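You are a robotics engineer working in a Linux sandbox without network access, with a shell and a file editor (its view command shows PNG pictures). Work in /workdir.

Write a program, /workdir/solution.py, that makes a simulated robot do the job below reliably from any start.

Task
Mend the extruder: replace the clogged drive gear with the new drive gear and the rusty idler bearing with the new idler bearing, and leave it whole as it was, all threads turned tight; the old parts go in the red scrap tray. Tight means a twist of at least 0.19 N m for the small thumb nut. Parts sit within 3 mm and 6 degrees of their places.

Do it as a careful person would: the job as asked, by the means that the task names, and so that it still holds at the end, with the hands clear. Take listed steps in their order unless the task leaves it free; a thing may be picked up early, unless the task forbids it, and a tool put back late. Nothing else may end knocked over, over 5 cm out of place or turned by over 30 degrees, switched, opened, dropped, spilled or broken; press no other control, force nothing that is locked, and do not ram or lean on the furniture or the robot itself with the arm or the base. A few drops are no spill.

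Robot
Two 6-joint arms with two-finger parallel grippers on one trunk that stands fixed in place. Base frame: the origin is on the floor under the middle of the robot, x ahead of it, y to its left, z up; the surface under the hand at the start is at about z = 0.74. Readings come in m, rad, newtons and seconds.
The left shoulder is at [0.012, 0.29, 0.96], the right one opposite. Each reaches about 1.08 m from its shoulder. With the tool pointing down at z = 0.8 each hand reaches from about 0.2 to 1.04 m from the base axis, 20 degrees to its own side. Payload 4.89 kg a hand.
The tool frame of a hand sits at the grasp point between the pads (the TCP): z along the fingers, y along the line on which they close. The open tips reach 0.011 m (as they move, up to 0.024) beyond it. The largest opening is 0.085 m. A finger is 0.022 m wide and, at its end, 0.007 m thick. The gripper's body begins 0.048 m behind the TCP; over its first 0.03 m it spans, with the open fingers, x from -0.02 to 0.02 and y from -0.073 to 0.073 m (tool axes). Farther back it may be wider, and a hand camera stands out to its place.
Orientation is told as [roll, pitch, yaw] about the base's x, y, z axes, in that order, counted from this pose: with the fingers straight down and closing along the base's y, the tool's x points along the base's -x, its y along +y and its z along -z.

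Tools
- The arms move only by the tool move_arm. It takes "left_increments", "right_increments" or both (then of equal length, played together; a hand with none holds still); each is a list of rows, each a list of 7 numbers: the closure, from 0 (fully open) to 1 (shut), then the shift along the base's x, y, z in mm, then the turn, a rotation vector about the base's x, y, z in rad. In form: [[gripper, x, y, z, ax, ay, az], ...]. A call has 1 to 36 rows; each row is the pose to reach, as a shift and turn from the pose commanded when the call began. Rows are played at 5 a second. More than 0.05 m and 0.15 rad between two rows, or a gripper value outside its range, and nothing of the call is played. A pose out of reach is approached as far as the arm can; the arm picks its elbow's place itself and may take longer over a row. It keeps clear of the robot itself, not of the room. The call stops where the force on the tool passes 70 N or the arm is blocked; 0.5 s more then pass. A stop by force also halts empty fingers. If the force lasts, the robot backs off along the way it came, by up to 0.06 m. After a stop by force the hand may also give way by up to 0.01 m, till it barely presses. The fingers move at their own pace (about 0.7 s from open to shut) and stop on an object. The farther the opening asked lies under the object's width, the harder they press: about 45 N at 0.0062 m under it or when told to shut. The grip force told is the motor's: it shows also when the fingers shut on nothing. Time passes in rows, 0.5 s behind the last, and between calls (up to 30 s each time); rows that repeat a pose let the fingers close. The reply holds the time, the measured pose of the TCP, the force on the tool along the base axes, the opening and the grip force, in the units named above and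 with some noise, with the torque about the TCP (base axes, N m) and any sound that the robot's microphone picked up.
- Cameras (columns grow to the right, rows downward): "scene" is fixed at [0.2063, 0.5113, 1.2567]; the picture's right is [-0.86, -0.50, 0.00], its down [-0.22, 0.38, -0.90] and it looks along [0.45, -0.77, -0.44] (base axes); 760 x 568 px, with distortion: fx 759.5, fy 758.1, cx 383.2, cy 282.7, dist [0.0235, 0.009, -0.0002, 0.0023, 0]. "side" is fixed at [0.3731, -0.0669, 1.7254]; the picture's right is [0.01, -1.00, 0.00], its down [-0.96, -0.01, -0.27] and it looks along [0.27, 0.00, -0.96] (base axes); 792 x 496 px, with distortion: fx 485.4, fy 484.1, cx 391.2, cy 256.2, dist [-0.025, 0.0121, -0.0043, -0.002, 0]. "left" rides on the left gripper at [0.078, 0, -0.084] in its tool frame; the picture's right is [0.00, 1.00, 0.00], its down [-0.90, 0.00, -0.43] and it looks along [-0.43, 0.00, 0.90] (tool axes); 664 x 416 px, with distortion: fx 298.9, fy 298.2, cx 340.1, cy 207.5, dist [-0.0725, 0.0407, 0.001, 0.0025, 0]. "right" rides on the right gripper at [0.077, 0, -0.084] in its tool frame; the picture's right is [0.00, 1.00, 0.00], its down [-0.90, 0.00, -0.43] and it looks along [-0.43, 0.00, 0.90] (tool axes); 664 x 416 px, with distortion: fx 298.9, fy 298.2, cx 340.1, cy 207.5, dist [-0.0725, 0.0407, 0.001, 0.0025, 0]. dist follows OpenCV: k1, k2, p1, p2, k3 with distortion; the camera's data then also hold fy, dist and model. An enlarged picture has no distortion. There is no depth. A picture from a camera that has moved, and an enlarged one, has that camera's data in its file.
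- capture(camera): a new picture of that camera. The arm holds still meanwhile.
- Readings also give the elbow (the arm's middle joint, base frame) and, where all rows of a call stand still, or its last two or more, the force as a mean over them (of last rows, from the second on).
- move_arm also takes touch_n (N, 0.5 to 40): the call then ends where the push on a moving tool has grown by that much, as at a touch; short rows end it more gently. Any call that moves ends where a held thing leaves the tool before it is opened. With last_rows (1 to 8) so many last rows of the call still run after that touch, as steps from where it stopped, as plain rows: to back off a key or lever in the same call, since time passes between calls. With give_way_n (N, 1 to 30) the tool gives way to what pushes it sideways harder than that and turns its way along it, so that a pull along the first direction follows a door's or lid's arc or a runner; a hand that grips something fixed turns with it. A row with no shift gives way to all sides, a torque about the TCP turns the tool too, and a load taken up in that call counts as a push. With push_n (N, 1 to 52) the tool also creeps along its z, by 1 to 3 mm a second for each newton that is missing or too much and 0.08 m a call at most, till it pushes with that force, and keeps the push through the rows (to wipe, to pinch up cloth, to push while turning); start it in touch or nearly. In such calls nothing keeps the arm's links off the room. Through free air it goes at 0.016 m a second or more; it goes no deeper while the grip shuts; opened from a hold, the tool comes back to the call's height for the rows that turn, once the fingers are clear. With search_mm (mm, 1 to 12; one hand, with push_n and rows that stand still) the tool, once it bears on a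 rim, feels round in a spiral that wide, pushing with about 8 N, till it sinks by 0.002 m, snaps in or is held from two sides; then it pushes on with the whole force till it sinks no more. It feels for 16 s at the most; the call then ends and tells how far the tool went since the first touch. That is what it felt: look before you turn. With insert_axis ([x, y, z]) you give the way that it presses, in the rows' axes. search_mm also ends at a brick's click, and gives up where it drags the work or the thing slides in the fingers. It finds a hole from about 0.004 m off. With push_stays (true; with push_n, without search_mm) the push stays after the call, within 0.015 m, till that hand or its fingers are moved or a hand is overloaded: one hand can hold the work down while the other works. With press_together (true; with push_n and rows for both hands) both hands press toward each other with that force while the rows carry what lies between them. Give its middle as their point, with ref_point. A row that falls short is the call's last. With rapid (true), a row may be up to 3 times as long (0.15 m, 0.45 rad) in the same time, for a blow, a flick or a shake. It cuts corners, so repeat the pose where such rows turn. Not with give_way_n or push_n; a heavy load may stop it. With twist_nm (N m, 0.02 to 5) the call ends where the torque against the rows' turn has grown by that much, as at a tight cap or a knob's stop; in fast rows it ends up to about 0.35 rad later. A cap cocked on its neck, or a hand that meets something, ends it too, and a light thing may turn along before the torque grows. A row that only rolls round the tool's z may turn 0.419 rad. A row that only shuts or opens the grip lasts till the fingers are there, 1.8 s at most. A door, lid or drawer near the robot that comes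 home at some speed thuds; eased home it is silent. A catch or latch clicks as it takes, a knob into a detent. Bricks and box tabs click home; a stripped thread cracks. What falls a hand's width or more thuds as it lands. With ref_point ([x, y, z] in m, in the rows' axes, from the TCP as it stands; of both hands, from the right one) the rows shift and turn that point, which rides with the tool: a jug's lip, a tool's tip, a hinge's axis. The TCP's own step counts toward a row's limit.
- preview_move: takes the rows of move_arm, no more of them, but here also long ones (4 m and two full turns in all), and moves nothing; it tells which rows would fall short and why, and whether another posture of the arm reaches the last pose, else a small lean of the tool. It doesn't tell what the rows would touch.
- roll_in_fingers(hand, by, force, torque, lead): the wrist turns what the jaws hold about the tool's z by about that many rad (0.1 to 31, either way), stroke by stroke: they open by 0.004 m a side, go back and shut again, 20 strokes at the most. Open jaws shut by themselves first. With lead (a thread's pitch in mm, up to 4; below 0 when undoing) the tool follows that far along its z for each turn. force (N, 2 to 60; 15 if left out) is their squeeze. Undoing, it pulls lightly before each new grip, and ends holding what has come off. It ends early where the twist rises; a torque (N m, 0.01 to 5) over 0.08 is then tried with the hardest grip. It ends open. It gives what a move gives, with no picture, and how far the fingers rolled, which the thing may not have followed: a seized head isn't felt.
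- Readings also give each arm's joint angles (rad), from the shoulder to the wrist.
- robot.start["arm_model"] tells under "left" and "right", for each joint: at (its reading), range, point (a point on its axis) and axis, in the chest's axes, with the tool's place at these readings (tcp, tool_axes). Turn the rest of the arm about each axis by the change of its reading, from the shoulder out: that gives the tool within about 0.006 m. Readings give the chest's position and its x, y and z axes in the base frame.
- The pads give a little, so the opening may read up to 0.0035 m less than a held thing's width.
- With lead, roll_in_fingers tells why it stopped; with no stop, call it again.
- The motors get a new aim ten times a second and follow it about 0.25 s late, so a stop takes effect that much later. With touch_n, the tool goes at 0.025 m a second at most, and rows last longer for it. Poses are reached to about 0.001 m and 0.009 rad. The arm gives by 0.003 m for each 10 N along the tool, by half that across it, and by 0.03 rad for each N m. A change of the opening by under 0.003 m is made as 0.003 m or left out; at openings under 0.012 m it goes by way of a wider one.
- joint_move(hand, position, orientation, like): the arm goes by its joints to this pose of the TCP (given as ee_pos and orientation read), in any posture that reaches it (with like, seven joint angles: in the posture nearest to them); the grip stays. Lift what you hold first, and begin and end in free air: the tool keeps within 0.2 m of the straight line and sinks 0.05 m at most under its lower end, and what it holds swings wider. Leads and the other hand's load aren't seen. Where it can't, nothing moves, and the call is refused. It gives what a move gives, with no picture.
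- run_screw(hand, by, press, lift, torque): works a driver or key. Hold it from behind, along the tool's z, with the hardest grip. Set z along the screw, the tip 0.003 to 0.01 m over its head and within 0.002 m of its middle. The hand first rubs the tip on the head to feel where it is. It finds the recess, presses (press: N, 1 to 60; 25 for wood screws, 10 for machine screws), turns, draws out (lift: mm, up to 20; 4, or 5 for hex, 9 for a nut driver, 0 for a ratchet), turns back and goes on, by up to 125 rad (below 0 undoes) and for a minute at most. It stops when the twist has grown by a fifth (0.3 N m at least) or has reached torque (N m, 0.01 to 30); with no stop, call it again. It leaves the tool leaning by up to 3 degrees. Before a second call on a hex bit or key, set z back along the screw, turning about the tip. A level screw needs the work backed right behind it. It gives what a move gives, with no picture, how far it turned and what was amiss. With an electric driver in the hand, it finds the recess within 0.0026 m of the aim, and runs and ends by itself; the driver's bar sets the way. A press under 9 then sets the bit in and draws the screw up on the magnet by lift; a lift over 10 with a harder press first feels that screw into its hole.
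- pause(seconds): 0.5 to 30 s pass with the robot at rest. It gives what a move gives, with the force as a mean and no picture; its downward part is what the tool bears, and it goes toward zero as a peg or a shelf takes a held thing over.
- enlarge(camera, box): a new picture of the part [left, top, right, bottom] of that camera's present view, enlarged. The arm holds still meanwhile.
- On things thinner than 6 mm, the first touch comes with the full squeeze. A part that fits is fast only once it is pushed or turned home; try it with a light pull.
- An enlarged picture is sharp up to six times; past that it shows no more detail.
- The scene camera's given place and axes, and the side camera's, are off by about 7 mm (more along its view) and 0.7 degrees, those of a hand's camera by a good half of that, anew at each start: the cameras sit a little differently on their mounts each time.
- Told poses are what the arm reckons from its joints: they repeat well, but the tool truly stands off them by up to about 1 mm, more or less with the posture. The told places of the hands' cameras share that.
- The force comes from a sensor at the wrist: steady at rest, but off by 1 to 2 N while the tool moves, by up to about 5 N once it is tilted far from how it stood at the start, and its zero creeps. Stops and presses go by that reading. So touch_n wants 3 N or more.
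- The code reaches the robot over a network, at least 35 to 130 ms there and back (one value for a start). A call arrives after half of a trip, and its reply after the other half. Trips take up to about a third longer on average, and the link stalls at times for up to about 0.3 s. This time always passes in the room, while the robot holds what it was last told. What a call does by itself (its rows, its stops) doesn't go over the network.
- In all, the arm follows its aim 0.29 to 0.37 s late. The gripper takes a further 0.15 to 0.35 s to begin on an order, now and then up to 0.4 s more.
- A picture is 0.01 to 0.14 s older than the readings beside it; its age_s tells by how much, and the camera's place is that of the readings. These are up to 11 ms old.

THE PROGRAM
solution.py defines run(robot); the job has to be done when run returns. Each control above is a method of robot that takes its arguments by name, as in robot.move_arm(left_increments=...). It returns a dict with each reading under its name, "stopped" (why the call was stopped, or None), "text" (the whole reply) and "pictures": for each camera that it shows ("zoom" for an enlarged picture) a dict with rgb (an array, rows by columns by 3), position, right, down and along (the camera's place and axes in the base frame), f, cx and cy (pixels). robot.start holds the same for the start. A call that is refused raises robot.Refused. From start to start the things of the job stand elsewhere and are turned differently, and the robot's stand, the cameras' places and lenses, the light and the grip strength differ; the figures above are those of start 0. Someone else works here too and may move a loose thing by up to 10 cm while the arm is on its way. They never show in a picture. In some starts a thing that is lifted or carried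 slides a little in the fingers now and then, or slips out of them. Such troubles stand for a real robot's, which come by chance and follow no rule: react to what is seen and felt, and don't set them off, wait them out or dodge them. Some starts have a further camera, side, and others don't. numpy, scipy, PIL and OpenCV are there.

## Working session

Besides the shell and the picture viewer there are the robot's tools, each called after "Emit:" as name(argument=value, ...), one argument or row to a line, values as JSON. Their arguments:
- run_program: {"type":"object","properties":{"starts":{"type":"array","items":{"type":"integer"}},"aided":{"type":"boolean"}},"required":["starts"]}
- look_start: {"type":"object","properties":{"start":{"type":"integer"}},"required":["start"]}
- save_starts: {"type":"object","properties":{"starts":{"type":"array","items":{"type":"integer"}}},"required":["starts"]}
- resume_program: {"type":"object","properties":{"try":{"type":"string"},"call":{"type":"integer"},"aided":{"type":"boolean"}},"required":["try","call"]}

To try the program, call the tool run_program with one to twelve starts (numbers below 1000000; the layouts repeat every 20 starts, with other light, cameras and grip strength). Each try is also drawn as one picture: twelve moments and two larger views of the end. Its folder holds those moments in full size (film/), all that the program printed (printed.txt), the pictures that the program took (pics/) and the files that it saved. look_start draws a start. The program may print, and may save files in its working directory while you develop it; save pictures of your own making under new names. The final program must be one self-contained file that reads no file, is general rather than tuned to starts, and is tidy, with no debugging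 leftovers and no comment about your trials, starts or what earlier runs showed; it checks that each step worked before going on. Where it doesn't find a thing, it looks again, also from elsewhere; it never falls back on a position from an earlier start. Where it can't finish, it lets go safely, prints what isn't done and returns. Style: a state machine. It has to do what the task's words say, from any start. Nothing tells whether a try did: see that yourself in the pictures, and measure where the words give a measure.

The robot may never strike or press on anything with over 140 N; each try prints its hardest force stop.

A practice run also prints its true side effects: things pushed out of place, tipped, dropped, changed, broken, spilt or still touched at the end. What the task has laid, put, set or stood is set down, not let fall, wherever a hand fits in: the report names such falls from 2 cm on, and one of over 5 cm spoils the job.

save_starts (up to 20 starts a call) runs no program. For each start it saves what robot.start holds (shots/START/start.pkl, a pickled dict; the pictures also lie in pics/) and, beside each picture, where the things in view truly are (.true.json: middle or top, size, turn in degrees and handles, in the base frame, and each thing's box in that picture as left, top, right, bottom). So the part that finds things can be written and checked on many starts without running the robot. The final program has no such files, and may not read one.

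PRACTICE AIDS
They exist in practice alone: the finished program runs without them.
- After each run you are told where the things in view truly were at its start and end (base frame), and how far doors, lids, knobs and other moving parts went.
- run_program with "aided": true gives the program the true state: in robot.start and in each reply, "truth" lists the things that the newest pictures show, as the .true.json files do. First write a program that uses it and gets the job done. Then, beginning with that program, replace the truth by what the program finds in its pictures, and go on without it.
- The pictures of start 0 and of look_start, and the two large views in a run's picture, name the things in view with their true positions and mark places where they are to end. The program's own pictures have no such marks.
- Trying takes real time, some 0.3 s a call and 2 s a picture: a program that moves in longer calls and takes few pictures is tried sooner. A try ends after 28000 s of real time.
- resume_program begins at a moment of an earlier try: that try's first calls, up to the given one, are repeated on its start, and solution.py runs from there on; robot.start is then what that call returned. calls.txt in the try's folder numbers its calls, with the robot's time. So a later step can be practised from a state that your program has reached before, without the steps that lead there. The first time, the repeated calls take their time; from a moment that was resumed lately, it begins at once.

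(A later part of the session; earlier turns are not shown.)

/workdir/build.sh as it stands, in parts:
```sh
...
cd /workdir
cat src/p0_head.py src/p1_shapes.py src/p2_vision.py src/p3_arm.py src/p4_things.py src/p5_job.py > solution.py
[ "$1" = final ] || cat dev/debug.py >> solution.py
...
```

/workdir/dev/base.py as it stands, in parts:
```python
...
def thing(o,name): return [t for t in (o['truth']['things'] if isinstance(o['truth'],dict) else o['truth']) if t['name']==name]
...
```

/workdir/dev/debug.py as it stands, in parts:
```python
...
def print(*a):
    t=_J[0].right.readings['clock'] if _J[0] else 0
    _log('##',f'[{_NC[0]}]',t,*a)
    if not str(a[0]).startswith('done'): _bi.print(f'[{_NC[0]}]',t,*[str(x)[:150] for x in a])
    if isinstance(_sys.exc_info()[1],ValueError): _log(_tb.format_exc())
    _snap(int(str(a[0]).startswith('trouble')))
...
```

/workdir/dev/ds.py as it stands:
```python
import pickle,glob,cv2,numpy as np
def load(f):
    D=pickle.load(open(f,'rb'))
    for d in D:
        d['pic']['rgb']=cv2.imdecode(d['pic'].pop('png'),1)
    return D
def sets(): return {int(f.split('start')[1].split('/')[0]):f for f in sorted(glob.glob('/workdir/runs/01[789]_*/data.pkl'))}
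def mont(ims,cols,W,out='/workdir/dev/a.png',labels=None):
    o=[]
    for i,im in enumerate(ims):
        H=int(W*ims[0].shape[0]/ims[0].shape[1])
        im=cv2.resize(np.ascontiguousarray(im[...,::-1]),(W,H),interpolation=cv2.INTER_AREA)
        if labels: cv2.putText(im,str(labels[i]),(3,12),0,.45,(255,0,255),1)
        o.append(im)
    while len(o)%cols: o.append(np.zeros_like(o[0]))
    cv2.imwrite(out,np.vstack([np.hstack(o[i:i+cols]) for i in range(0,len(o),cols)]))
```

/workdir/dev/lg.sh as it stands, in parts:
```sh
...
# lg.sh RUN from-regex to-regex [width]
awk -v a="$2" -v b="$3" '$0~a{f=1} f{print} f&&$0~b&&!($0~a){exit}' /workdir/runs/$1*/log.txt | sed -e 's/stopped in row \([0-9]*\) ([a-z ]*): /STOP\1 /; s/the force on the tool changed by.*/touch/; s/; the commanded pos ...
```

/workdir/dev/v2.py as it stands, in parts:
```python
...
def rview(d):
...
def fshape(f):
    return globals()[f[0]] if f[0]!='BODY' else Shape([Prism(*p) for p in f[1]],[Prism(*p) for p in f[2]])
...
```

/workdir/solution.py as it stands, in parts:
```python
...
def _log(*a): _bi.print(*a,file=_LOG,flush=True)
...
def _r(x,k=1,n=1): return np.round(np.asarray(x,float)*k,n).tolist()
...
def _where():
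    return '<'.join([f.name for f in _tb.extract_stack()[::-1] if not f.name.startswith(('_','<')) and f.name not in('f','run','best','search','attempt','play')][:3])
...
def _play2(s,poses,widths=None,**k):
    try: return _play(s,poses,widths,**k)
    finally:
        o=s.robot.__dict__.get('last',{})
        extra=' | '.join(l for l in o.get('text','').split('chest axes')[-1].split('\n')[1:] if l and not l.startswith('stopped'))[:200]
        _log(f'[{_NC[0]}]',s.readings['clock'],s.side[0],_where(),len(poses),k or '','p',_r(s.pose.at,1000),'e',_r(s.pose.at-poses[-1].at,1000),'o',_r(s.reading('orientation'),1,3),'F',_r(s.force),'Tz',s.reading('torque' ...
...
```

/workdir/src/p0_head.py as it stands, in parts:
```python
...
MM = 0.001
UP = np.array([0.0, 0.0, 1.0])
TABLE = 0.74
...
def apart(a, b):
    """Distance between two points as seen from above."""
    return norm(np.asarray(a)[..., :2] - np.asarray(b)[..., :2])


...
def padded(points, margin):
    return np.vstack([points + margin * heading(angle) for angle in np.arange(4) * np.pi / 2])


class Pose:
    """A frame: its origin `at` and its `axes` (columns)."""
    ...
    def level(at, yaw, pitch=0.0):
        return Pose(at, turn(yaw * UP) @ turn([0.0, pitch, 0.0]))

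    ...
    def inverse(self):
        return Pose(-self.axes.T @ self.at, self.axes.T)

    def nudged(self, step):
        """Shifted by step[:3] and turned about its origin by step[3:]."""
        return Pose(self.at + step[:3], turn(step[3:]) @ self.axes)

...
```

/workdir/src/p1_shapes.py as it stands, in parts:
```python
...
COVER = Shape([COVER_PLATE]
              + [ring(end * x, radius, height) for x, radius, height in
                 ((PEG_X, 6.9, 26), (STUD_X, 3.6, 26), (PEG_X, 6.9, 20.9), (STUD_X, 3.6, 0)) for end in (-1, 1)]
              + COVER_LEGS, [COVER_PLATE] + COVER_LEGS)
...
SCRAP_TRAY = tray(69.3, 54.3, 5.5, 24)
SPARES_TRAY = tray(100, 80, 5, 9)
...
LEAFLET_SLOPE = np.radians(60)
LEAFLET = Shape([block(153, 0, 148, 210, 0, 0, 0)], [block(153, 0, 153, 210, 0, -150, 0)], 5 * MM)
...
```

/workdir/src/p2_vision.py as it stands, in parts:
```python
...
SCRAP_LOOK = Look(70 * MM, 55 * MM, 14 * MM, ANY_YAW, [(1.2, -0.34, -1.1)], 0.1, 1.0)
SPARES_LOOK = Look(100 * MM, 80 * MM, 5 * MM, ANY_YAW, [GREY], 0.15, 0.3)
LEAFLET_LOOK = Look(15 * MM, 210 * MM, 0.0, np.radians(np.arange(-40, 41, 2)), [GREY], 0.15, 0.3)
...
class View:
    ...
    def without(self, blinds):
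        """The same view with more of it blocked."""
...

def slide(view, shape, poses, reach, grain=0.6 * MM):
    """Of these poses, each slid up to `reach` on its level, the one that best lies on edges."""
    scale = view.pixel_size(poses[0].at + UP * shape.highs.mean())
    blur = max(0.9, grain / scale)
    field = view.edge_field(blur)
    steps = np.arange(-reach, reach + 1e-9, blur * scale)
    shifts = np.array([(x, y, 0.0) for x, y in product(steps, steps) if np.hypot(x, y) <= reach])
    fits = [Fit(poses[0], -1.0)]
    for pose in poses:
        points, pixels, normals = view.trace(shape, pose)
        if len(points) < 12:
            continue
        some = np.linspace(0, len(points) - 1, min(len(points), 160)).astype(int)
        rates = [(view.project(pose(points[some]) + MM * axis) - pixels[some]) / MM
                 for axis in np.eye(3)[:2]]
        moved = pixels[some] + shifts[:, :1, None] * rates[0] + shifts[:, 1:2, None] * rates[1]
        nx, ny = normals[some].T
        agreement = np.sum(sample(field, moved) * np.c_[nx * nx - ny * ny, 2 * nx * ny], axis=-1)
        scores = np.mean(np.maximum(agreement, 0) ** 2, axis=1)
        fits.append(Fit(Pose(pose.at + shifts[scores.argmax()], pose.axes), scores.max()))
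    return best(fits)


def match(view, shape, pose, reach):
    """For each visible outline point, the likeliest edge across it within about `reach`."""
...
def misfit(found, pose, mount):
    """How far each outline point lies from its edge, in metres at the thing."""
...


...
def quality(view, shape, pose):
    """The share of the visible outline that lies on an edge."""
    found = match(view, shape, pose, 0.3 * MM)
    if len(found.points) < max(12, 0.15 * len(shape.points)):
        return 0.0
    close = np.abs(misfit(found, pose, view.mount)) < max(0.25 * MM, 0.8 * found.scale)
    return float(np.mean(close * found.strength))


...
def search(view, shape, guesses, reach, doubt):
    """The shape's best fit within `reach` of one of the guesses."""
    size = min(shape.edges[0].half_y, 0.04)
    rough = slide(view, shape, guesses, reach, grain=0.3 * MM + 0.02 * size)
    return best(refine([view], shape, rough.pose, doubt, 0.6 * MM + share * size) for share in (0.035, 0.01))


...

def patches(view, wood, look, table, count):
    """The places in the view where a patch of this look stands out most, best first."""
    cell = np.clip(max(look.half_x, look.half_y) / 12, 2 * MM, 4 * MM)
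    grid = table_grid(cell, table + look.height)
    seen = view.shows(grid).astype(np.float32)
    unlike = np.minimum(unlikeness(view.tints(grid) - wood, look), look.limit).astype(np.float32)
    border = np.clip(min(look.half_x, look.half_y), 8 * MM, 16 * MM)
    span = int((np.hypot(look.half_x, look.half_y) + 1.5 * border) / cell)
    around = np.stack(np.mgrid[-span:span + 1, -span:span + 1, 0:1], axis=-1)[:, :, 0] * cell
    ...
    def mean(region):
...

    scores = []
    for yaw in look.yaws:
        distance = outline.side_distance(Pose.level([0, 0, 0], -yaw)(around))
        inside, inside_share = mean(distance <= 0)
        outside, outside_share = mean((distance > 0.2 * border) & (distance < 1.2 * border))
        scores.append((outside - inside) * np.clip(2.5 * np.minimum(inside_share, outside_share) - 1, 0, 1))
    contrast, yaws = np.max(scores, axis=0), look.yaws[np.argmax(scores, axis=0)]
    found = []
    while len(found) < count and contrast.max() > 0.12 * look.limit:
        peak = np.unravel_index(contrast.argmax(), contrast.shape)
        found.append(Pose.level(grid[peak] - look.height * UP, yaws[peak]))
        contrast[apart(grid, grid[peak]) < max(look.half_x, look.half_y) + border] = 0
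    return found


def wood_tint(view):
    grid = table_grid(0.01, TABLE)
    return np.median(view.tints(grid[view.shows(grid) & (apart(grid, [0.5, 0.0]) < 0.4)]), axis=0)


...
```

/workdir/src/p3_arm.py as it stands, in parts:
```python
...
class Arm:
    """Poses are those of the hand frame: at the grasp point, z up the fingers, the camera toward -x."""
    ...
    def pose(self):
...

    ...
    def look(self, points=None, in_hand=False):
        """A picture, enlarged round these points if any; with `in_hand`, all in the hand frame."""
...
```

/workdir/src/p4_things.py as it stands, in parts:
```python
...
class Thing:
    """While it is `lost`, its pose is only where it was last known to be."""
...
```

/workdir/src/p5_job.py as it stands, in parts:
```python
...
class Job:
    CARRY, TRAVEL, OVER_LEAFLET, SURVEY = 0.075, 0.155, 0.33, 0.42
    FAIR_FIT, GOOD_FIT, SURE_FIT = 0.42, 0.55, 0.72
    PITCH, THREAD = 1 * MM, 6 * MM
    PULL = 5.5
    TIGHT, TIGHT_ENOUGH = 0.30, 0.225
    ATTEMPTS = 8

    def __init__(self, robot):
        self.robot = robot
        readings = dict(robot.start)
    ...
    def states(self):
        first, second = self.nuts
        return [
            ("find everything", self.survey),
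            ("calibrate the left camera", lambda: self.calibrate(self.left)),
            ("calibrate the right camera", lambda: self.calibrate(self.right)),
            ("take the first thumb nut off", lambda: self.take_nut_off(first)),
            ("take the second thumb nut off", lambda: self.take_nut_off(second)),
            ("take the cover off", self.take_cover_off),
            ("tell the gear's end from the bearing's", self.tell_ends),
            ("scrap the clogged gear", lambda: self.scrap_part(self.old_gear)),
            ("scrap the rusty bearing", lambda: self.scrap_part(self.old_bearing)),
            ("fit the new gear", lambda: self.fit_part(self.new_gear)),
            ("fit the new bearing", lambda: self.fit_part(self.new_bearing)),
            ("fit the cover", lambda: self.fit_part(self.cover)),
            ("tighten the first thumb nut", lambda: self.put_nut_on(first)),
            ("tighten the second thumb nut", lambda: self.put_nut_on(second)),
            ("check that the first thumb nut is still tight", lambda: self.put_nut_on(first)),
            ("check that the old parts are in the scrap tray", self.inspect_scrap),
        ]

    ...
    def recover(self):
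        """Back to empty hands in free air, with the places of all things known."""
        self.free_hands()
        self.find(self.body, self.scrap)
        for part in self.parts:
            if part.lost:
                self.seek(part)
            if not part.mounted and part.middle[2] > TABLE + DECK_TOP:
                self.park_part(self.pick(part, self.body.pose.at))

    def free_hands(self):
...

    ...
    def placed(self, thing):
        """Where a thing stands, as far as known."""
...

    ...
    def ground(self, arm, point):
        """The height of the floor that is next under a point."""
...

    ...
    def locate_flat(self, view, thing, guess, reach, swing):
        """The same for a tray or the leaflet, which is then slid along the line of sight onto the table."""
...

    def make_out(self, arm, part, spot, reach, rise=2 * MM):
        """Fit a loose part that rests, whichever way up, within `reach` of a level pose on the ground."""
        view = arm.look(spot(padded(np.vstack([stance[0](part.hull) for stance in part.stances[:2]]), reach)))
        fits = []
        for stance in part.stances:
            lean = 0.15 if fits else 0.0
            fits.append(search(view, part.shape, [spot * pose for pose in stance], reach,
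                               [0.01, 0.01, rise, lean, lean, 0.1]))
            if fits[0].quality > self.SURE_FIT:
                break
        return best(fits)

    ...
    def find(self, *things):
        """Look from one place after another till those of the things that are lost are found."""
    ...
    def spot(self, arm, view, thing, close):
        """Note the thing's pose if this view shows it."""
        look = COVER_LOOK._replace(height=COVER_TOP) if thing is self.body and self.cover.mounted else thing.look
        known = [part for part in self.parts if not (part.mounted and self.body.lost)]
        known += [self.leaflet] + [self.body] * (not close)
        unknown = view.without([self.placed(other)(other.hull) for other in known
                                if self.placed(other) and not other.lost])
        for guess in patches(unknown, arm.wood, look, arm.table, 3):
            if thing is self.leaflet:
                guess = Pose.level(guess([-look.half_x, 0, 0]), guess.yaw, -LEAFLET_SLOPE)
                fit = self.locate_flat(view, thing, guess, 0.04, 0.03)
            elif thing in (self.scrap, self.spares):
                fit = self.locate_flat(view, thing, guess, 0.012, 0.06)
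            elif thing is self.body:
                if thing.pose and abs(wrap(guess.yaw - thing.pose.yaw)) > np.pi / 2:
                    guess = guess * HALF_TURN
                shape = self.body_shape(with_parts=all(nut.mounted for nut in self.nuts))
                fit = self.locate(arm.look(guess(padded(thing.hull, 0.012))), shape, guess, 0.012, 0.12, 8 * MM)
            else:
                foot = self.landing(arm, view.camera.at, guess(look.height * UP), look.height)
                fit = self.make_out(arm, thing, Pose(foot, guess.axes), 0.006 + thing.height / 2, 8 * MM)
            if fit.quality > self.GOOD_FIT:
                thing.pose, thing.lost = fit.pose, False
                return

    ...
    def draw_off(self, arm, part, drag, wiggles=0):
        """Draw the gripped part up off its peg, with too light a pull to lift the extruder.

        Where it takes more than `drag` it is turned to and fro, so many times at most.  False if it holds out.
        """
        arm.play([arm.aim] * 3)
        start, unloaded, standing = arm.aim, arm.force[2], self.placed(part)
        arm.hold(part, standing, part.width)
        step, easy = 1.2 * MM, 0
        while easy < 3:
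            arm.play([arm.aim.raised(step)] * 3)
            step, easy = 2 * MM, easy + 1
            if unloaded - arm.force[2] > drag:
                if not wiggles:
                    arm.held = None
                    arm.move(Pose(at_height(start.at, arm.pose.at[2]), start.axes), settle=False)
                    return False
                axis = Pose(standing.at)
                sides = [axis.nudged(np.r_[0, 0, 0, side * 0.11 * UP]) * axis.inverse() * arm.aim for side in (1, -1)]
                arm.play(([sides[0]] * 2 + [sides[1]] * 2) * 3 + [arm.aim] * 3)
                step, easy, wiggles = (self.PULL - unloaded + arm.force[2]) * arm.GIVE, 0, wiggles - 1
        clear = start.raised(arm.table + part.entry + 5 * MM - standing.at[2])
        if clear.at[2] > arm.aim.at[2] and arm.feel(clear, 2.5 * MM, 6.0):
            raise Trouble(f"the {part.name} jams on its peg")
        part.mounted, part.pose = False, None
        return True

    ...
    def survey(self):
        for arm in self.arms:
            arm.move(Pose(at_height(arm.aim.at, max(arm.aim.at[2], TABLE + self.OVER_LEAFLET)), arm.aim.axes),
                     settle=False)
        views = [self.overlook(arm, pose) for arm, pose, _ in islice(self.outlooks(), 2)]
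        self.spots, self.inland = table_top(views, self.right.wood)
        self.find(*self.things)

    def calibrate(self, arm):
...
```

View /workdir/runs/024_start203/film.png

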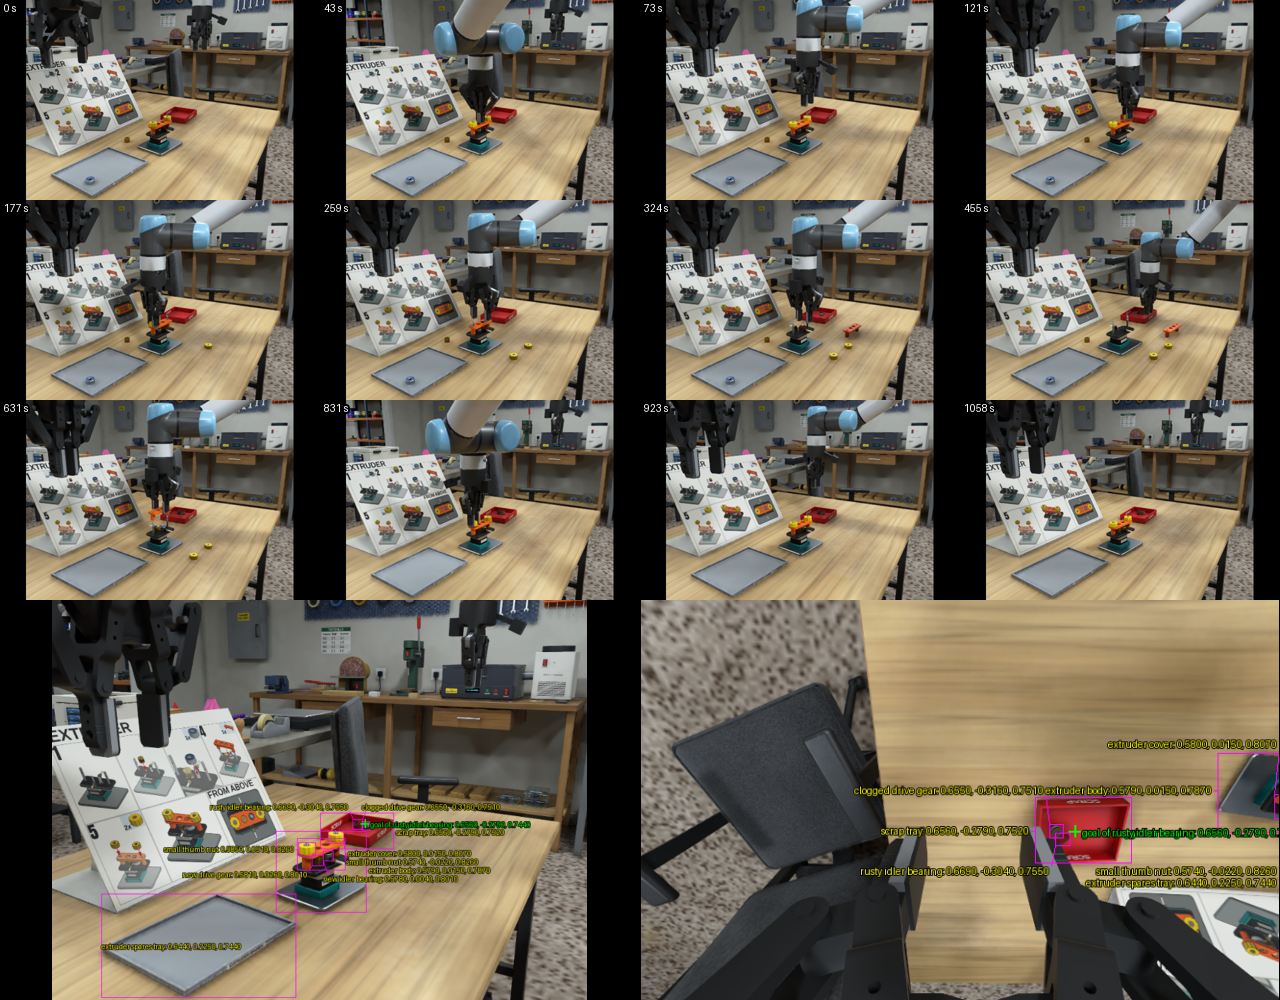

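```bash
cd /workdir; cat dev/v2.py; cat > dev/lg.py <<'EOF'
# lg.py RUN fromcall tocall [width] : compact log, best fit per picture only
import sys,glob,re
L=open(glob.glob(f'/workdir/runs/{sys.argv[1]}*/log.txt')[0]).read().split('\n'); a,b=int(sys.argv[2]),int(sys.argv[3]); W=int(sys.argv[4]) if len(sys.argv)>4 else 170
skip=sys.argv[5] if len(sys.argv)>5 else None
out=[];n=0;fits=[]
def flush():
    global fits
    if fits and out:
        f=max(fits,key=lambda l:float(l.split(' q ')[1].split()[0])); out[-1]+=' '+re.sub(r'^\s*fit ','',f).replace(', ',',')
    fits=[]
for l in L:
    m=re.match(r'(## )?\[(\d+)\]',l)
    if m: flush(); n=int(m[2])
    if not a<=n<=b: continue
    if l.startswith('    fit'): fits.append(l); continue
    l=re.sub(r'stopped in row (\d+) \([a-z ]*\): ',r'STOP\1 ',l); l=re.sub('the force on the tool changed by.*','touch',l); l=re.sub('; the commanded pose.*','',l).replace(', ',',').replace("{'touch_n': 4.0}",'').replace("{'touch_n': 6}",'')
    l=re.sub(r' enlarge \[.*','',l).replace(' capture None',' full'); l=re.sub(r' e \[-?0\.\d,-?0\.\d,-?0\.\d\]','',l); l=re.sub(r'(o \[)-?0\.0(0\d?|1\d?)?,-?0\.0(0\d?|1\d?)?,',r'\1',l)
    out.append(l)
flush()
print('\n'.join(l[:W] for l in out if not(skip and re.search(skip,l))))
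EOF
python3 dev/v2.py 3 440 024_start203:26,27,33,34,35,47
```

```text
exec(open('/workdir/dev/v1.py').read())
def rview(d):
    told=camera_pose(d['pic']); hand=told*Pose(*d['camera']).inverse()
    bl=[hand(p.shell(8*MM)) for p in finger_solids(d['opening'])]
    if d['held']:
        sh=NUT if 'nut' in d['held'] else COVER if 'cover' in d['held'] else GEAR if 'gear' in d['held'] else BEARING
        if not (d['fits'] and 'measure_grip' in d['fits'][0][6]): bl+=[hand(Pose(*d['grip'])(p.shell(8*MM))) for p in sh.solids]
    if d['fits'] and 'measure_grip' in d['fits'][0][6]:
        return View(d['pic'],Pose(*d['camera']),Pose(*d['mount']),[p.shell(8*MM) for p in finger_solids(d['opening'])])
    return View(d['pic'],told,Pose(*d['mount']),bl)
def fshape(f):
    return globals()[f[0]] if f[0]!='BODY' else Shape([Prism(*p) for p in f[1]],[Prism(*p) for p in f[2]])
def show(items,cols=2,W=900,gamma=0.6,k=-1):
    ims=[];lab=[];C={}
    for run,i in items:
        D=C.get(run) or C.setdefault(run,load(glob.glob(f'/workdir/runs/{run}*/data.pkl')[0])); d=D[i]; v=rview(d)
        if d['fits']: f=d['fits'][k]; ims.append(draw(v,fshape(f),Pose(f[3],f[4]),gamma=gamma)); lab.append(f'{run} #{i} {f[0]} {f[5]:.2f}')
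        else: ims.append(d['pic']['rgb']); lab.append(f'{run} #{i}')
    mont(ims,cols,W,labels=lab)
if __name__=='__main__' and len(sys.argv)>2:
    a=sys.argv[3:]; show([(x.split(':')[0],int(i)) for x in a for i in x.split(':')[1].split(',')],int(sys.argv[1]),int(sys.argv[2]))
```

View /workdir/dev/a.png

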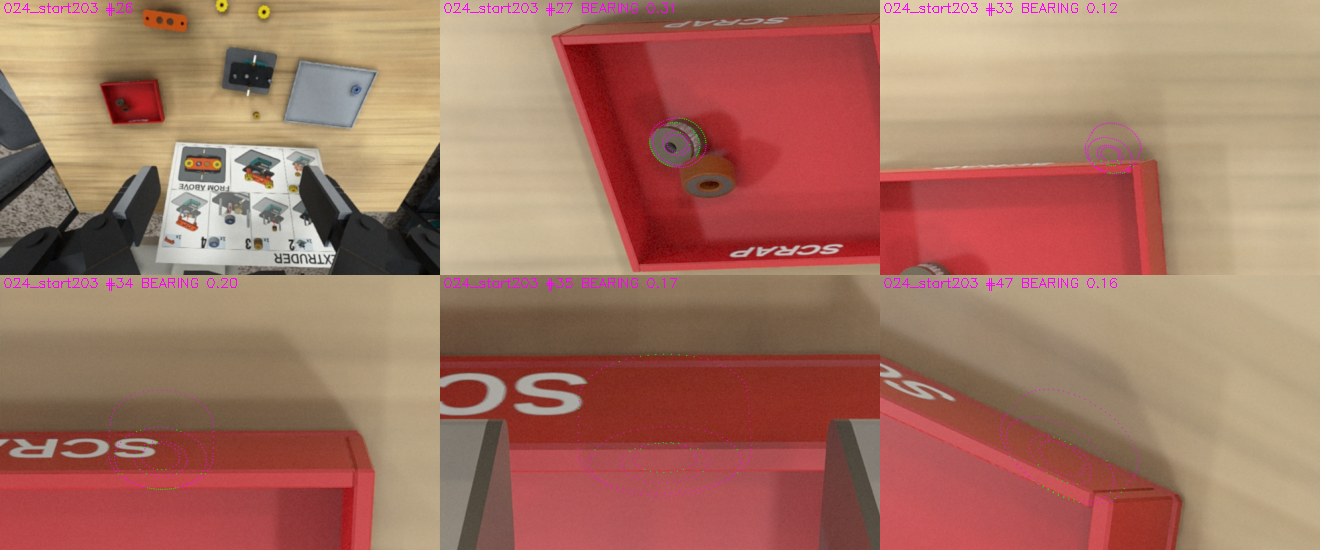

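```bash
cd /workdir; python3 dev/lg.py 024_start201 138 178 150; for r in 200 202 203 204 205; do grep -A400 "done: scrap the clogged" runs/024_start$r/log.txt | grep -m1 -B400 "scrap the rusty" | grep -c "draw_off<scrap_part 15"; done
```

```text
[138] 325.7 r move<travel<go 12  p [551.5,-115.2,895.0] o [-0.682] F [0.6,-0.1,-0.7] Tz 0.02 w 30.0 0.2  
[139] pic #25 locate<measure_body<visit BODY q 0.87 [543.14,-108.38,740.0] rpy [0.0,0.0,-38.8]
[140] 329.4 r move<scrap_part 13  p [557.2,-119.7,842.8] o [-0.674] F [0.6,-1.1,-0.3] Tz 0.02 w 30.0 0.1  
[141] 331.8 r feel<close_on<scrap_part 8  p [557.1,-119.8,820.6] o [-0.674] F [0.0,-0.3,-0.8] Tz 0.01 w 30.0 0.0  
[142] 333.2 r set_fingers<close_on<scrap_part 1  p [557.3,-119.6,820.8] o [-0.674] F [0.4,-0.1,-0.8] Tz 0.0 w 22.0 36.8  
[143] 334.6 r draw_off<scrap_part 3  p [557.3,-119.6,820.8] o [-0.674] F [0.2,-0.4,-1.0] Tz 0.01 w 22.0 36.8  
[144] 336.0 r draw_off<scrap_part 3  p [557.3,-119.6,820.8] e [0.1,0.1,-1.3] o [-0.674] F [0.6,-0.0,-3.7] Tz 0.01 w 22.0 37.5  
[145] 339.8 r draw_off<scrap_part 15  p [557.1,-119.7,821.2] o [-0.684] F [0.4,-0.1,-3.8] Tz -0.07 w 22.0 37.2  
[146] 341.2 r draw_off<scrap_part 3  p [557.2,-119.7,821.2] e [0.0,-0.0,-1.7] o [-0.682] F [-0.3,-0.4,-3.8] Tz -0.02 w 22.0 37.1  
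[147] 345.0 r draw_off<scrap_part 15  p [557.4,-119.8,822.1] o [-0.682] F [0.5,-0.4,-3.8] Tz -0.07 w 22.0 36.8  
[148] 346.4 r draw_off<scrap_part 3  p [557.4,-119.8,822.1] e [0.2,-0.1,-1.7] o [-0.681] F [1.2,0.3,-6.6] Tz -0.04 w 22.0 37.3  
[149] 350.1 r draw_off<scrap_part 15  p [557.3,-119.8,822.6] e [0.1,-0.1,-1.2] o [-0.681] F [0.7,-0.1,-3.8] Tz -0.06 w 22.0 36.5  
[150] 351.5 r draw_off<scrap_part 3  p [557.3,-119.7,822.6] e [0.1,-0.0,-2.1] o [-0.679] F [0.5,-0.5,-6.6] Tz -0.02 w 22.0 36.5  
[151] 355.3 r draw_off<scrap_part 15  p [557.4,-119.8,823.4] e [0.2,-0.1,-1.3] o [-0.681] F [0.6,0.6,-3.6] Tz -0.07 w 22.0 37.2  
[152] 356.7 r draw_off<scrap_part 3  p [557.4,-119.7,823.4] e [0.2,-0.0,-2.2] o [-0.679] F [0.4,0.1,-6.2] Tz -0.03 w 22.0 36.7  
[153] 360.5 r draw_off<scrap_part 15  p [557.1,-119.7,824.5] e [-0.1,-0.0,-1.1] o [-0.679] F [0.5,0.7,-3.7] Tz -0.08 w 22.0 36.5  
[154] 361.9 r draw_off<scrap_part 3  p [557.1,-119.7,824.5] e [-0.1,-0.0,-2.0] o [-0.679] F [0.3,0.5,-6.2] Tz -0.03 w 22.0 37.1  
[155] 365.7 r draw_off<scrap_part 15  p [557.1,-119.8,825.3] e [-0.1,-0.1,-1.2] o [-0.684] F [0.6,0.3,-4.1] Tz -0.07 w 22.0 37.0  
[156] 367.1 r draw_off<scrap_part 3  p [557.1,-119.8,825.3] e [-0.1,-0.1,-2.0] o [-0.682] F [0.4,-0.1,-6.7] Tz -0.02 w 22.0 36.6  
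[157] 370.9 r draw_off<scrap_part 15  p [557.4,-119.8,826.2] e [0.2,-0.1,-1.1] o [-0.684] F [1.4,1.4,-4.1] Tz -0.08 w 22.0 36.9  
[158] 372.3 r draw_off<scrap_part 3  p [557.5,-119.7,826.2] e [0.3,-0.0,-1.9] o [-0.682] F [0.5,0.3,-6.7] Tz -0.04 w 22.0 36.7  
[159] 376.1 r draw_off<scrap_part 15  p [557.3,-120.0,827.2] o [-0.681] F [0.8,0.3,-3.8] Tz -0.07 w 22.0 37.0  
[160] 377.5 r draw_off<scrap_part 3  p [557.3,-120.0,827.2] e [0.1,-0.3,-1.7] o [-0.681] F [0.6,0.3,-6.4] Tz -0.04 w 22.0 37.1  
[161] 381.3 r draw_off<scrap_part 15  p [557.2,-119.6,827.6] e [0.0,0.1,-1.3] o [-0.684] F [1.5,0.8,-4.3] Tz -0.11 w 22.0 36.7  
[162] 382.6 r draw_off<scrap_part 3  p [557.2,-119.6,827.6] e [0.0,0.1,-2.1] o [-0.683] F [0.9,0.3,-6.4] Tz -0.06 w 22.0 36.7  
[163] 386.4 r draw_off<scrap_part 15  p [557.8,-119.7,828.6] e [0.6,-0.0,-1.1] o [-0.681] F [1.3,1.0,-3.8] Tz -0.08 w 22.0 36.4  
[164] 387.8 r draw_off<scrap_part 3  p [557.8,-119.7,828.6] e [0.6,-0.0,-1.9] o [-0.681] F [0.8,0.2,-6.2] Tz -0.03 w 22.0 36.3  
[165] 391.6 r draw_off<scrap_part 15  p [557.7,-119.9,829.2] e [0.5,-0.2,-1.3] o [-0.681] F [-0.4,-1.8,-4.4] Tz -0.06 w 22.0 37.2  
[166] 393.0 r draw_off<scrap_part 3  p [557.7,-119.9,829.2] e [0.5,-0.2,-2.0] o [-0.679] F [0.2,-1.0,-6.8] Tz -0.02 w 22.0 36.7  
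[167] 396.8 r draw_off<scrap_part 15  p [557.4,-119.7,830.2] e [0.2,-0.0,-1.0] o [-0.683] F [-0.8,-0.6,-3.7] Tz -0.07 w 22.0 36.9  
[168] 398.2 r draw_off<scrap_part 3  p [557.4,-119.7,830.2] e [0.2,-0.0,-1.9] o [-0.681] F [-0.4,-0.1,-6.5] Tz -0.02 w 22.0 36.9  
[169] 402.0 r draw_off<scrap_part 15  p [557.1,-119.9,831.3] o [-0.684] F [0.9,-0.2,-4.0] Tz -0.03 w 22.0 36.7  
[170] 403.4 r draw_off<scrap_part 3  p [557.1,-119.8,831.3] e [-0.1,-0.1,-1.6] o [-0.684] F [0.2,-0.3,-6.8] Tz 0.0 w 22.0 36.8  
[171] 407.2 r draw_off<scrap_part 15  p [557.3,-119.8,832.1] o [-0.679] F [1.3,0.2,-3.3] Tz -0.01 w 22.0 36.8  
[172] 408.6 r draw_off<scrap_part 3  p [557.3,-119.8,832.1] e [0.1,-0.1,-1.9] o [-0.679] F [1.2,0.1,-6.1] Tz 0.0 w 22.0 37.3  
[173] 412.4 r draw_off<scrap_part 15  p [557.6,-120.0,833.8] o [-0.682] F [1.6,0.4,-0.7] Tz -0.04 w 22.0 36.9  
[174] 413.8 r draw_off<scrap_part 3  p [557.6,-119.9,833.8] e [0.4,-0.2,-2.1] o [-0.682] F [1.6,-0.1,-5.6] Tz -0.01 w 22.0 36.7  
[175] 417.6 r draw_off<scrap_part 15  p [556.8,-120.0,835.8] o [-0.679] F [-0.2,-0.5,-0.9] Tz 0.02 w 22.0 37.1  
[176] 419.0 r draw_off<scrap_part 3  p [557.1,-120.0,837.6] o [-0.679] F [0.3,-0.2,-0.6] Tz 0.01 w 22.0 36.6  
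[177] 420.4 r draw_off<scrap_part 3  p [557.0,-120.2,839.6] o [-0.679] F [0.1,-0.2,-1.0] Tz 0.02 w 22.0 36.8  
[178] 421.8 r draw_off<scrap_part 3  p [557.0,-120.0,841.5] o [-0.679] F [0.3,-0.2,-1.0] Tz 0.0 w 22.0 36.8  
21
21
18
20
10
```

```bash
cd /workdir; cat dev/v1.py | head -40; cat > dev/q1.py <<'EOF'
import sys; sys.argv=sys.argv[:1]
exec(open('/workdir/dev/v2.py').read())
from scipy.linalg import eigh
def q2(view,shape,pose):
    found = match(view, shape, pose, 0.3 * MM)
    if len(found.points) < max(12, 0.15 * len(shape.points)): return 0,0,0
    close = np.abs(misfit(found, pose, view.mount)) < max(0.25 * MM, 0.8 * found.scale)
    w=close*found.strength; n=found.normals
    ang=np.arange(12)*np.pi/12; c=(n@np.array([np.cos(ang),np.sin(ang)]))
    return w.mean(), eigh((n*w[:,None]).T@n,n.T@n)[0][0], np.min(w@c**6/np.sum(c**6,0))
rows=[]
for run in ['024_start200','024_start201','024_start203','024_start205']:
    D=load(f'/workdir/runs/{run}/data.pkl')
    for i,d in enumerate(D):
        if not d['fits']: continue
        f=max(d['fits'],key=lambda f:f[5])
        if f[5]<0.4 or f[0] in('LEAFLET','SPARES_TRAY'): continue
        q=q2(rview(d),fshape(f),Pose(f[3],f[4]))
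        rows.append((run[-3:],i,f[0],f[6].split('<')[0]+'<'+f[6].split('<')[1],f[5],*q,np.degrees(Pose(f[3],f[4]).tilt)))
from collections import defaultdict
G=defaultdict(list)
for r in rows:
    if r[-1]>20: print(r[:4],np.round(r[4:],2))
    else: G[r[2],r[3]].append(r[4:8])
for k,v in sorted(G.items()): print(k,len(v),'min',np.round(np.min(v,0),2),'med',np.round(np.median(v,0),2))
EOF
python3 dev/q1.py
```

```text
import sys; sys.path.insert(0,'/workdir/dev')
from ds import *
for f in ('p0_head','p1_shapes','p2_vision'): exec(open(f'/workdir/src/{f}.py').read())
FLIP=np.diag([-1.,1,-1])
def mkview(d,mount=None): return View(d['pic'],camera_pose(d['pic']),mount or Pose([0,0,0]),[Pose(d['pos'],d['R']@FLIP)(p.shell(8*MM)) for p in finger_solids(d['opening'])])
def tpose(d,name):
    t=d['truth'][name]; return Pose.level([*t['centre'][:2],t['foot_top_z'][0]],np.radians(t['yaw']))
def draw(v,shape,pose,up=2,gamma=0.75):
    im=cv2.resize((255*(v.rgb/255)**gamma).astype(np.uint8),None,fx=up,fy=up,interpolation=cv2.INTER_CUBIC)
    m=match(v,shape,pose,0.3*MM); e=np.abs(misfit(m,pose,v.mount)); px=v.project(pose(m.points))
    for p,ee,s in zip(px,e,m.strength):
        c=(0,255,0) if ee<max(.25*MM,.8*m.scale) and s>.5 else (255,0,255)
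        cv2.circle(im,tuple(np.round(((p+.5)*up-.5)*16).astype(int).tolist()),20,c,-1,cv2.LINE_AA,4)
    return im
def ortho(v,pose,z,hx,hy,res):
    X,Y=np.meshgrid(np.arange(-hx,hx,res)+res/2,-np.arange(-hy,hy,res)-res/2)
    uv=v.project(pose(np.dstack([X,Y,0*X+z]))).astype(np.float32)
    return np.clip(cv2.remap(v.rgb,uv[...,0],uv[...,1],cv2.INTER_CUBIC),0,255).astype(np.uint8)
def old(f,h='right',mount=None):
    from base import rot
    o=pickle.load(open('/workdir/runs/'+f+'.pkl','rb'))
    return mkview(dict(pic=list(o['pictures'].values())[0],pos=o[h+'_ee_pos'],R=rot(o[h+'_orientation']),opening=o[h+'_opening']),mount)Traceback (most recent call last):
  File "/workdir/dev/q1.py", line 19, in <module>
    rows.append((run[-3:],i,f[0],f[6].split('<')[0]+'<'+f[6].split('<')[1],f[5],*q,np.degrees(Pose(f[3],f[4]).tilt)))
                                                        ~~~~~~~~~~~~~~~^^^
IndexError: list index out of range
```

```bash
cd /workdir; sed -i "s/f\[6\].split('<')\[0\]+'<'+f\[6\].split('<')\[1\]/'<'.join(f[6].split('<')[:2])/" dev/q1.py; python3 dev/q1.py
```

```text
('203', 27, 'BEARING', 'make_out<spot') [ 0.42  0.42  0.38  0.36 98.57]
('203', 31, 'BEARING', 'make_out<spot') [ 0.4   0.4   0.32  0.24 94.85]
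('203', 32, 'BEARING', 'make_out<spot') [ 0.48  0.48  0.12  0.11 45.06]
('203', 33, 'BEARING', 'make_out<spot') [6.200e-01 6.200e-01 5.000e-02 5.000e-02 8.572e+01]
('203', 34, 'BEARING', 'make_out<measure_part') [ 0.64  0.64  0.16  0.15 68.82]
('203', 35, 'BEARING', 'make_out<measure_part') [5.700e-01 5.700e-01 7.000e-02 5.000e-02 5.453e+01]
('203', 36, 'BEARING', 'make_out<measure_part') [ 0.56  0.56  0.16  0.15 68.69]
('203', 39, 'BEARING', 'make_out<spot') [ 0.46  0.46  0.43  0.41 98.03]
('203', 43, 'BEARING', 'make_out<spot') [ 0.42  0.42  0.37  0.3  94.31]
('203', 47, 'BEARING', 'make_out<spot') [6.100e-01 6.100e-01 2.000e-02 1.000e-02 7.106e+01]
('203', 94, 'BEARING', 'make_out<measure_part') [4.400e-01 4.400e-01 8.000e-02 1.000e-02 8.784e+01]
('203', 97, 'BEARING', 'make_out<measure_part') [4.40e-01 4.40e-01 5.00e-02 0.00e+00 6.86e+01]
('203', 98, 'BEARING', 'make_out<measure_part') [ 0.4   0.4   0.14  0.08 69.54]
('203', 105, 'BEARING', 'make_out<spot') [5.800e-01 5.800e-01 2.000e-02 1.000e-02 8.615e+01]
('203', 108, 'BEARING', 'make_out<measure_part') [ 0.63  0.63  0.11  0.1  68.83]
('203', 109, 'BEARING', 'make_out<measure_part') [ 0.42  0.42  0.19  0.17 67.21]
('203', 112, 'BEARING', 'make_out<measure_part') [5.800e-01 5.800e-01 3.000e-02 0.000e+00 6.921e+01]
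('203', 113, 'BEARING', 'make_out<measure_part') [4.700e-01 4.700e-01 2.000e-02 0.000e+00 6.736e+01]
('203', 116, 'BEARING', 'make_out<measure_part') [5.3e-01 5.3e-01 2.0e-02 0.0e+00 7.0e+01]
('203', 117, 'BEARING', 'make_out<measure_part') [6.100e-01 6.100e-01 4.000e-02 0.000e+00 5.328e+01]
('203', 120, 'BEARING', 'make_out<measure_part') [ 0.63  0.63  0.19  0.18 68.66]
('203', 121, 'BEARING', 'make_out<measure_part') [ 0.6   0.6   0.08  0.06 54.43]
('BEARING', 'make_out<measure_part') 12 min [0.85 0.85 0.81 0.79] med [0.93 0.93 0.91 0.89]
('BEARING', 'make_out<spot') 5 min [0.68 0.68 0.61 0.56] med [0.75 0.75 0.68 0.64]
('BEARING', 'measure_grip<put_on') 4 min [0.86 0.86 0.82 0.8 ] med [0.9  0.9  0.86 0.84]
('BEARING', 'measure_grip<set_down') 3 min [0.84 0.84 0.8  0.75] med [0.87 0.87 0.84 0.81]
('BEARING', 'tell_ends') 2 min [0.83 0.83 0.77 0.73] med [0.84 0.84 0.79 0.76]
('BODY', 'calibrate') 23 min [0.67 0.67 0.65 0.59] med [0.87 0.87 0.83 0.82]
('BODY', 'locate<calibrate') 9 min [0.61 0.61 0.53 0.48] med [0.89 0.89 0.84 0.84]
('BODY', 'locate<measure_body') 80 min [0.68 0.68 0.59 0.55] med [0.85 0.85 0.79 0.77]
('COVER', 'make_out<measure_part') 8 min [0.76 0.76 0.68 0.65] med [0.81 0.81 0.74 0.73]
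('COVER', 'measure_grip<put_on') 4 min [0.76 0.76 0.66 0.64] med [0.78 0.78 0.7  0.66]
('COVER', 'measure_grip<set_down') 4 min [0.73 0.73 0.59 0.58] med [0.8  0.8  0.73 0.7 ]
('GEAR', 'make_out<measure_part') 18 min [0.86 0.86 0.79 0.72] med [0.95 0.95 0.94 0.92]
('GEAR', 'make_out<spot') 5 min [0.83 0.83 0.7  0.62] med [0.94 0.94 0.88 0.85]
('GEAR', 'measure_grip<put_on') 4 min [0.89 0.89 0.73 0.57] med [0.93 0.93 0.86 0.79]
('GEAR', 'measure_grip<set_down') 4 min [0.8  0.8  0.62 0.46] med [0.91 0.91 0.79 0.65]
('GEAR', 'tell_ends') 2 min [0.76 0.76 0.75 0.74] med [0.8  0.8  0.77 0.76]
('NUT', 'look_at_peg<measure_nut') 24 min [0.94 0.94 0.93 0.92] med [0.96 0.96 0.95 0.94]
('NUT', 'make_out<measure_part') 16 min [0.97 0.97 0.95 0.93] med [0.98 0.98 0.96 0.96]
('NUT', 'measure_grip<put_on') 8 min [0.85 0.85 0.77 0.71] med [0.94 0.94 0.9  0.86]
('NUT', 'measure_grip<set_down') 8 min [0.85 0.85 0.78 0.71] med [0.92 0.92 0.86 0.81]
('SCRAP_TRAY', 'locate<locate_flat') 24 min [0.96 0.   0.   0.  ] med [0.99 0.99 0.98 0.98]
```

```bash
cd /workdir; python3 - <<'EOF'
p='src/p2_vision.py'; s=open(p).read()
def rep(a,b):
    global s
    assert s.count(a)==1,(s.count(a),a)
    s=s.replace(a,b)
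rep('''def slide(view, shape, poses''','''def weakest(scores, normals):
    """The mean score along an outline for the direction in which it is least, so that one straight edge won't do."""
    angles = np.arange(8) * np.pi / 8
    weights = (normals @ [np.cos(angles), np.sin(angles)]) ** 2 + 1e-3
    return np.min(scores @ weights / weights.sum(axis=0), axis=-1)


def slide(view, shape, poses''')
rep("scores = np.mean(np.maximum(agreement, 0) ** 2, axis=1)","scores = weakest(np.maximum(agreement, 0) ** 2, normals[some])")
rep("return float(np.mean(close * found.strength))","return float(weakest(close * found.strength, found.normals))")
rep('''    rough = slide(view, shape, guesses, reach, grain=0.3 * MM + 0.02 * size)
''','''    rough = slide(view, shape, guesses, reach, grain=max(0.3 * MM + 0.02 * size, reach / 28))
''')
open(p,'w').write(s)
EOF
cat > dev/q2.py <<'EOF'
import sys; sys.argv=sys.argv[:1]
exec(open('/workdir/dev/v2.py').read())
for f in ('p3_arm','p4_things','p5_job'): exec(open(f'/workdir/src/{f}.py').read())
J=Job.__new__(Job)
for run in sorted(glob.glob('/workdir/runs/024*'))+sorted(glob.glob('/workdir/runs/022*')):
    D=load(run+'/data.pkl'); out=[]
    for d in D[:2]:
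        if d['pic']['rgb'].shape[1]!=664 or d['pic'].get('dist') is None: continue
        v=rview(d); wood=wood_tint(v)
        for th in (Thing('l',LEAFLET,LEAFLET_LOOK),Thing('sp',SPARES_TRAY,SPARES_LOOK),Thing('sc',SCRAP_TRAY,SCRAP_LOOK)):
            qs=[]
            for g in patches(v,wood,th.look,TABLE,3):
                if th.name=='l': fit=J.locate_flat(v,th,Pose.level(g([-th.look.half_x,0,0]),g.yaw,-LEAFLET_SLOPE),.04,.03)
                else: fit=J.locate_flat(v,th,g,.012,.06)
                qs.append(round(fit.quality,2))
            out.append((th.name,qs))
    print(run[-8:],out)
EOF
python3 dev/q2.py
```

```text
start200 [('l', [1.0, 0.06, 0.38]), ('sp', [0.98, 0.38, 0.48]), ('sc', [0.86, 0.16, 0.13]), ('l', [1.0, 0.1, 0.25]), ('sp', [0.81, 0.39, 0.3]), ('sc', [0.94, 0.2, 0.02])]
start201 [('l', [0.67, 0.22, 0.27]), ('sp', [0.83, 0.24, 0.31]), ('sc', [0.98, 0.11]), ('l', [1.0, 0.52, 0.17]), ('sp', [0.88, 0.12, 0.26]), ('sc', [0.84, 0.12])]
start202 [('l', [0.97, 0.13, 0.18]), ('sp', [0.98, 0.38, 0.34]), ('sc', [0.61, 0.15]), ('l', [1.0, 0.36, 0.13]), ('sp', [0.96, 0.36, 0.39]), ('sc', [0.87, 0.0])]
start203 [('l', [0.97, 0.3, 0.46]), ('sp', [0.92, 0.33, 0.4]), ('sc', [0.73, 0.14]), ('l', [1.0, 0.36, 0.47]), ('sp', [0.72, 0.32, 0.3]), ('sc', [0.9, 0.03])]
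start204 [('l', [0.95, 0.25, 0.27]), ('sp', [1.0, 0.29, 0.34]), ('sc', [0.82, 0.14]), ('l', [1.0, 0.24, 0.37]), ('sp', [0.95, 0.37, 0.44]), ('sc', [0.79, 0.06])]
start205 [('l', [1.0, 0.31, 0.1]), ('sp', [0.98, 0.29, 0.44]), ('sc', [0.86, 0.09, 0.02]), ('l', [1.0, 0.17, 0.43]), ('sp', [0.93, 0.38, 0.26]), ('sc', [0.91, 0.07])]
start101 [('l', [0.67, 0.2, 0.3]), ('sp', [0.98, 0.09, 0.33]), ('sc', [0.66, 0.13])]
start107 [('l', [1.0, 0.36, 0.37]), ('sp', [0.97, 0.37, 0.25]), ('sc', [0.89, 0.17, 0.08])]
start108 [('l', [0.76, 0.09, 0.14]), ('sp', [0.58, 0.26, 0.38]), ('sc', [0.53, 0.09])]
start109 [('l', [1.0, 0.3, 0.42]), ('sp', [0.97, 0.33, 0.24]), ('sc', [0.78, 0.14])]
start110 [('l', [0.61, 0.22, 0.15]), ('sp', [0.69, 0.27, 0.47]), ('sc', [1.0, 0.11])]
start111 [('l', [1.0, 0.15, 0.29]), ('sp', [0.9, 0.34, 0.32]), ('sc', [0.75, 0.14])]
start112 [('l', [1.0, 0.06, 0.15]), ('sp', [0.7, 0.22, 0.3]), ('sc', [0.73, 0.15])]
start113 [('l', [1.0, 0.21, 0.33]), ('sp', [0.97, 0.34, 0.29]), ('sc', [0.68, 0.22])]
start114 [('l', [1.0, 0.14, 0.46]), ('sp', [1.0, 0.35, 0.3]), ('sc', [0.74, 0.08, 0.01])]
start115 [('l', [1.0, 0.13, 0.21]), ('sp', [1.0, 0.3, 0.37]), ('sc', [0.95, 0.19])]
start116 [('l', [0.97, 0.25, 0.54]), ('sp', [0.9, 0.41, 0.24]), ('sc', [0.86, 0.16])]
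start117 [('l', [1.0, 0.1, 0.31]), ('sp', [1.0, 0.38, 0.36]), ('sc', [0.97, 0.15])]
```

```bash
cd /workdir; cat > dev/ed.py <<'EOF'
class Ed:
    def __init__(s,p): s.p='/workdir/src/'+p; s.s=open(s.p).read()
    def rep(s,a,b):
        assert s.s.count(a)==1,(s.s.count(a),a); s.s=s.s.replace(a,b); s.save()
    def span(s,a,b,new):
        assert s.s.count(a)==1,(s.s.count(a),a); i=s.s.index(a); j=s.s.index(b,i+1); s.s=s.s[:i]+new+s.s[j:]; s.save()
    def save(s): open(s.p,'w').write(s.s)
H,S,V,A,T,J=[Ed(p) for p in('p0_head.py','p1_shapes.py','p2_vision.py','p3_arm.py','p4_things.py','p5_job.py')]
EOF
python3 - <<'EOF'
exec(open('/workdir/dev/ed.py').read())
V.rep("def patches(view, wood, look, table, count):","def patches(view, wood, look, table):")
V.span("    found = []\n    while len(found)","\n\ndef wood_tint",'''    while contrast.max() > 0.12 * look.limit:
        peak = np.unravel_index(contrast.argmax(), contrast.shape)
        yield Pose.level(grid[peak] - look.height * UP, yaws[peak])
        contrast[apart(grid, grid[peak]) < max(look.half_x, look.half_y) + border] = 0
''')
J.rep("0.42, 0.55, 0.72","0.36, 0.52, 0.66")
J.rep('''            ("find everything", self.survey),
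''','''            ("look over the table", self.survey),
            ("find everything", lambda: self.find(*self.things)),
''')
J.rep('''self.right.wood)
        self.find(*self.things)
''','''self.right.wood)
''')
J.rep('''        self.free_hands()
        self.find(self.body, self.scrap)
''','''        self.free_hands()
        if self.spots is None:
            return
        self.find(self.body, self.scrap)
''')
J.span("    def make_out(self","        fits = []",'''    def make_out(self, arm, part, spot, reach, rise=2 * MM):
        """Fit a loose part that rests, whichever way up, within `reach` of a level pose on the ground."""
        view = arm.look(spot(padded(np.vstack([stance[0](part.hull) for stance in part.stances[:2]]), reach)))
        view = self.without(view, [twin for twin in self.parts if twin.shape is part.shape and twin is not part])
''')
J.rep('''    def make_out(self''','''    def without(self, view, things):
        """The view with those of the things blotted out whose places are known."""
        return view.without([self.placed(thing)(thing.hull) for thing in things
                             if not (thing.lost or thing in self.parts and thing.mounted and self.body.lost)
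                             and self.placed(thing)])

    def make_out(self''')
J.span("        known = [part for part in self.parts if not","            if thing is self.leaflet:",'''        others = [part for part in self.parts if part.mounted or part.shape in (thing.shape, COVER)]
        others += [self.leaflet] + [self.body] * (not close)
        guesses = patches(self.without(view, others), arm.wood, look, arm.table)
        for guess in islice((guess for guess in guesses if apart(self.spots, guess.at).min() < 0.03), 4):
''')
J.rep("0.006 + thing.height / 2, 8 * MM)","0.02, 8 * MM)")
J.rep('''                sides = [axis.nudged(np.r_[0, 0, 0, side * 0.11 * UP]) * axis.inverse() * arm.aim for side in (1, -1)]
''','''                swing = 0.11 * (-1) ** wiggles
                sides = [axis.nudged(np.r_[0, 0, 0, yaw * UP]) * axis.inverse() * arm.aim for yaw in (swing, -swing)]
''')
EOF
cat > dev/drop.py <<'EOF'

# test fixture: open the fingers in mid-carry now and then
_rng=np.random.default_rng(int(_tm.time()*1000)%2**31); _ND=[0]; _LAST=[-99]
def _play3(s,poses,widths=None,**k):
    if s.held and not k and _where().startswith('move<travel') and len(poses)>3 and _ND[0]<_MAXD and _rng.random()<_PD.get(s.held.name.split()[-1],0)*(1 if _NC[0]-_LAST[0]>45 else 0.1):
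        _ND[0]+=1; _LAST[0]=_NC[0]; n=int(_rng.integers(0,max(1,len(poses)-4))); poses=poses[:n+5]
        _log('##',f'[{_NC[0]}]','DROP',s.held.name,_r(poses[min(n+2,len(poses)-1)].at,1000,0))
        _play2(s,poses,[0.0]*n+[s.bite+8*MM]*(len(poses)-n))
        return _play2(s,[s.aim],0.0)
    return _play2(s,poses,widths,**k)
Arm.play=_play3
_MAXD=6; _PD=dict(nut=.35,cover=.5,gear=.35,bearing=.35)
EOF
./build.sh; cat dev/drop.py >> solution.py; python3 dev/names.py | grep -v "unused local"
```

```text
1710 solution.py
unused globals set()
unused attrs set()
unknown attrs {'x', 'corner', 'y', 'half_y', 'low', 'high', '_replace', 'half_x'}
long [830]
```

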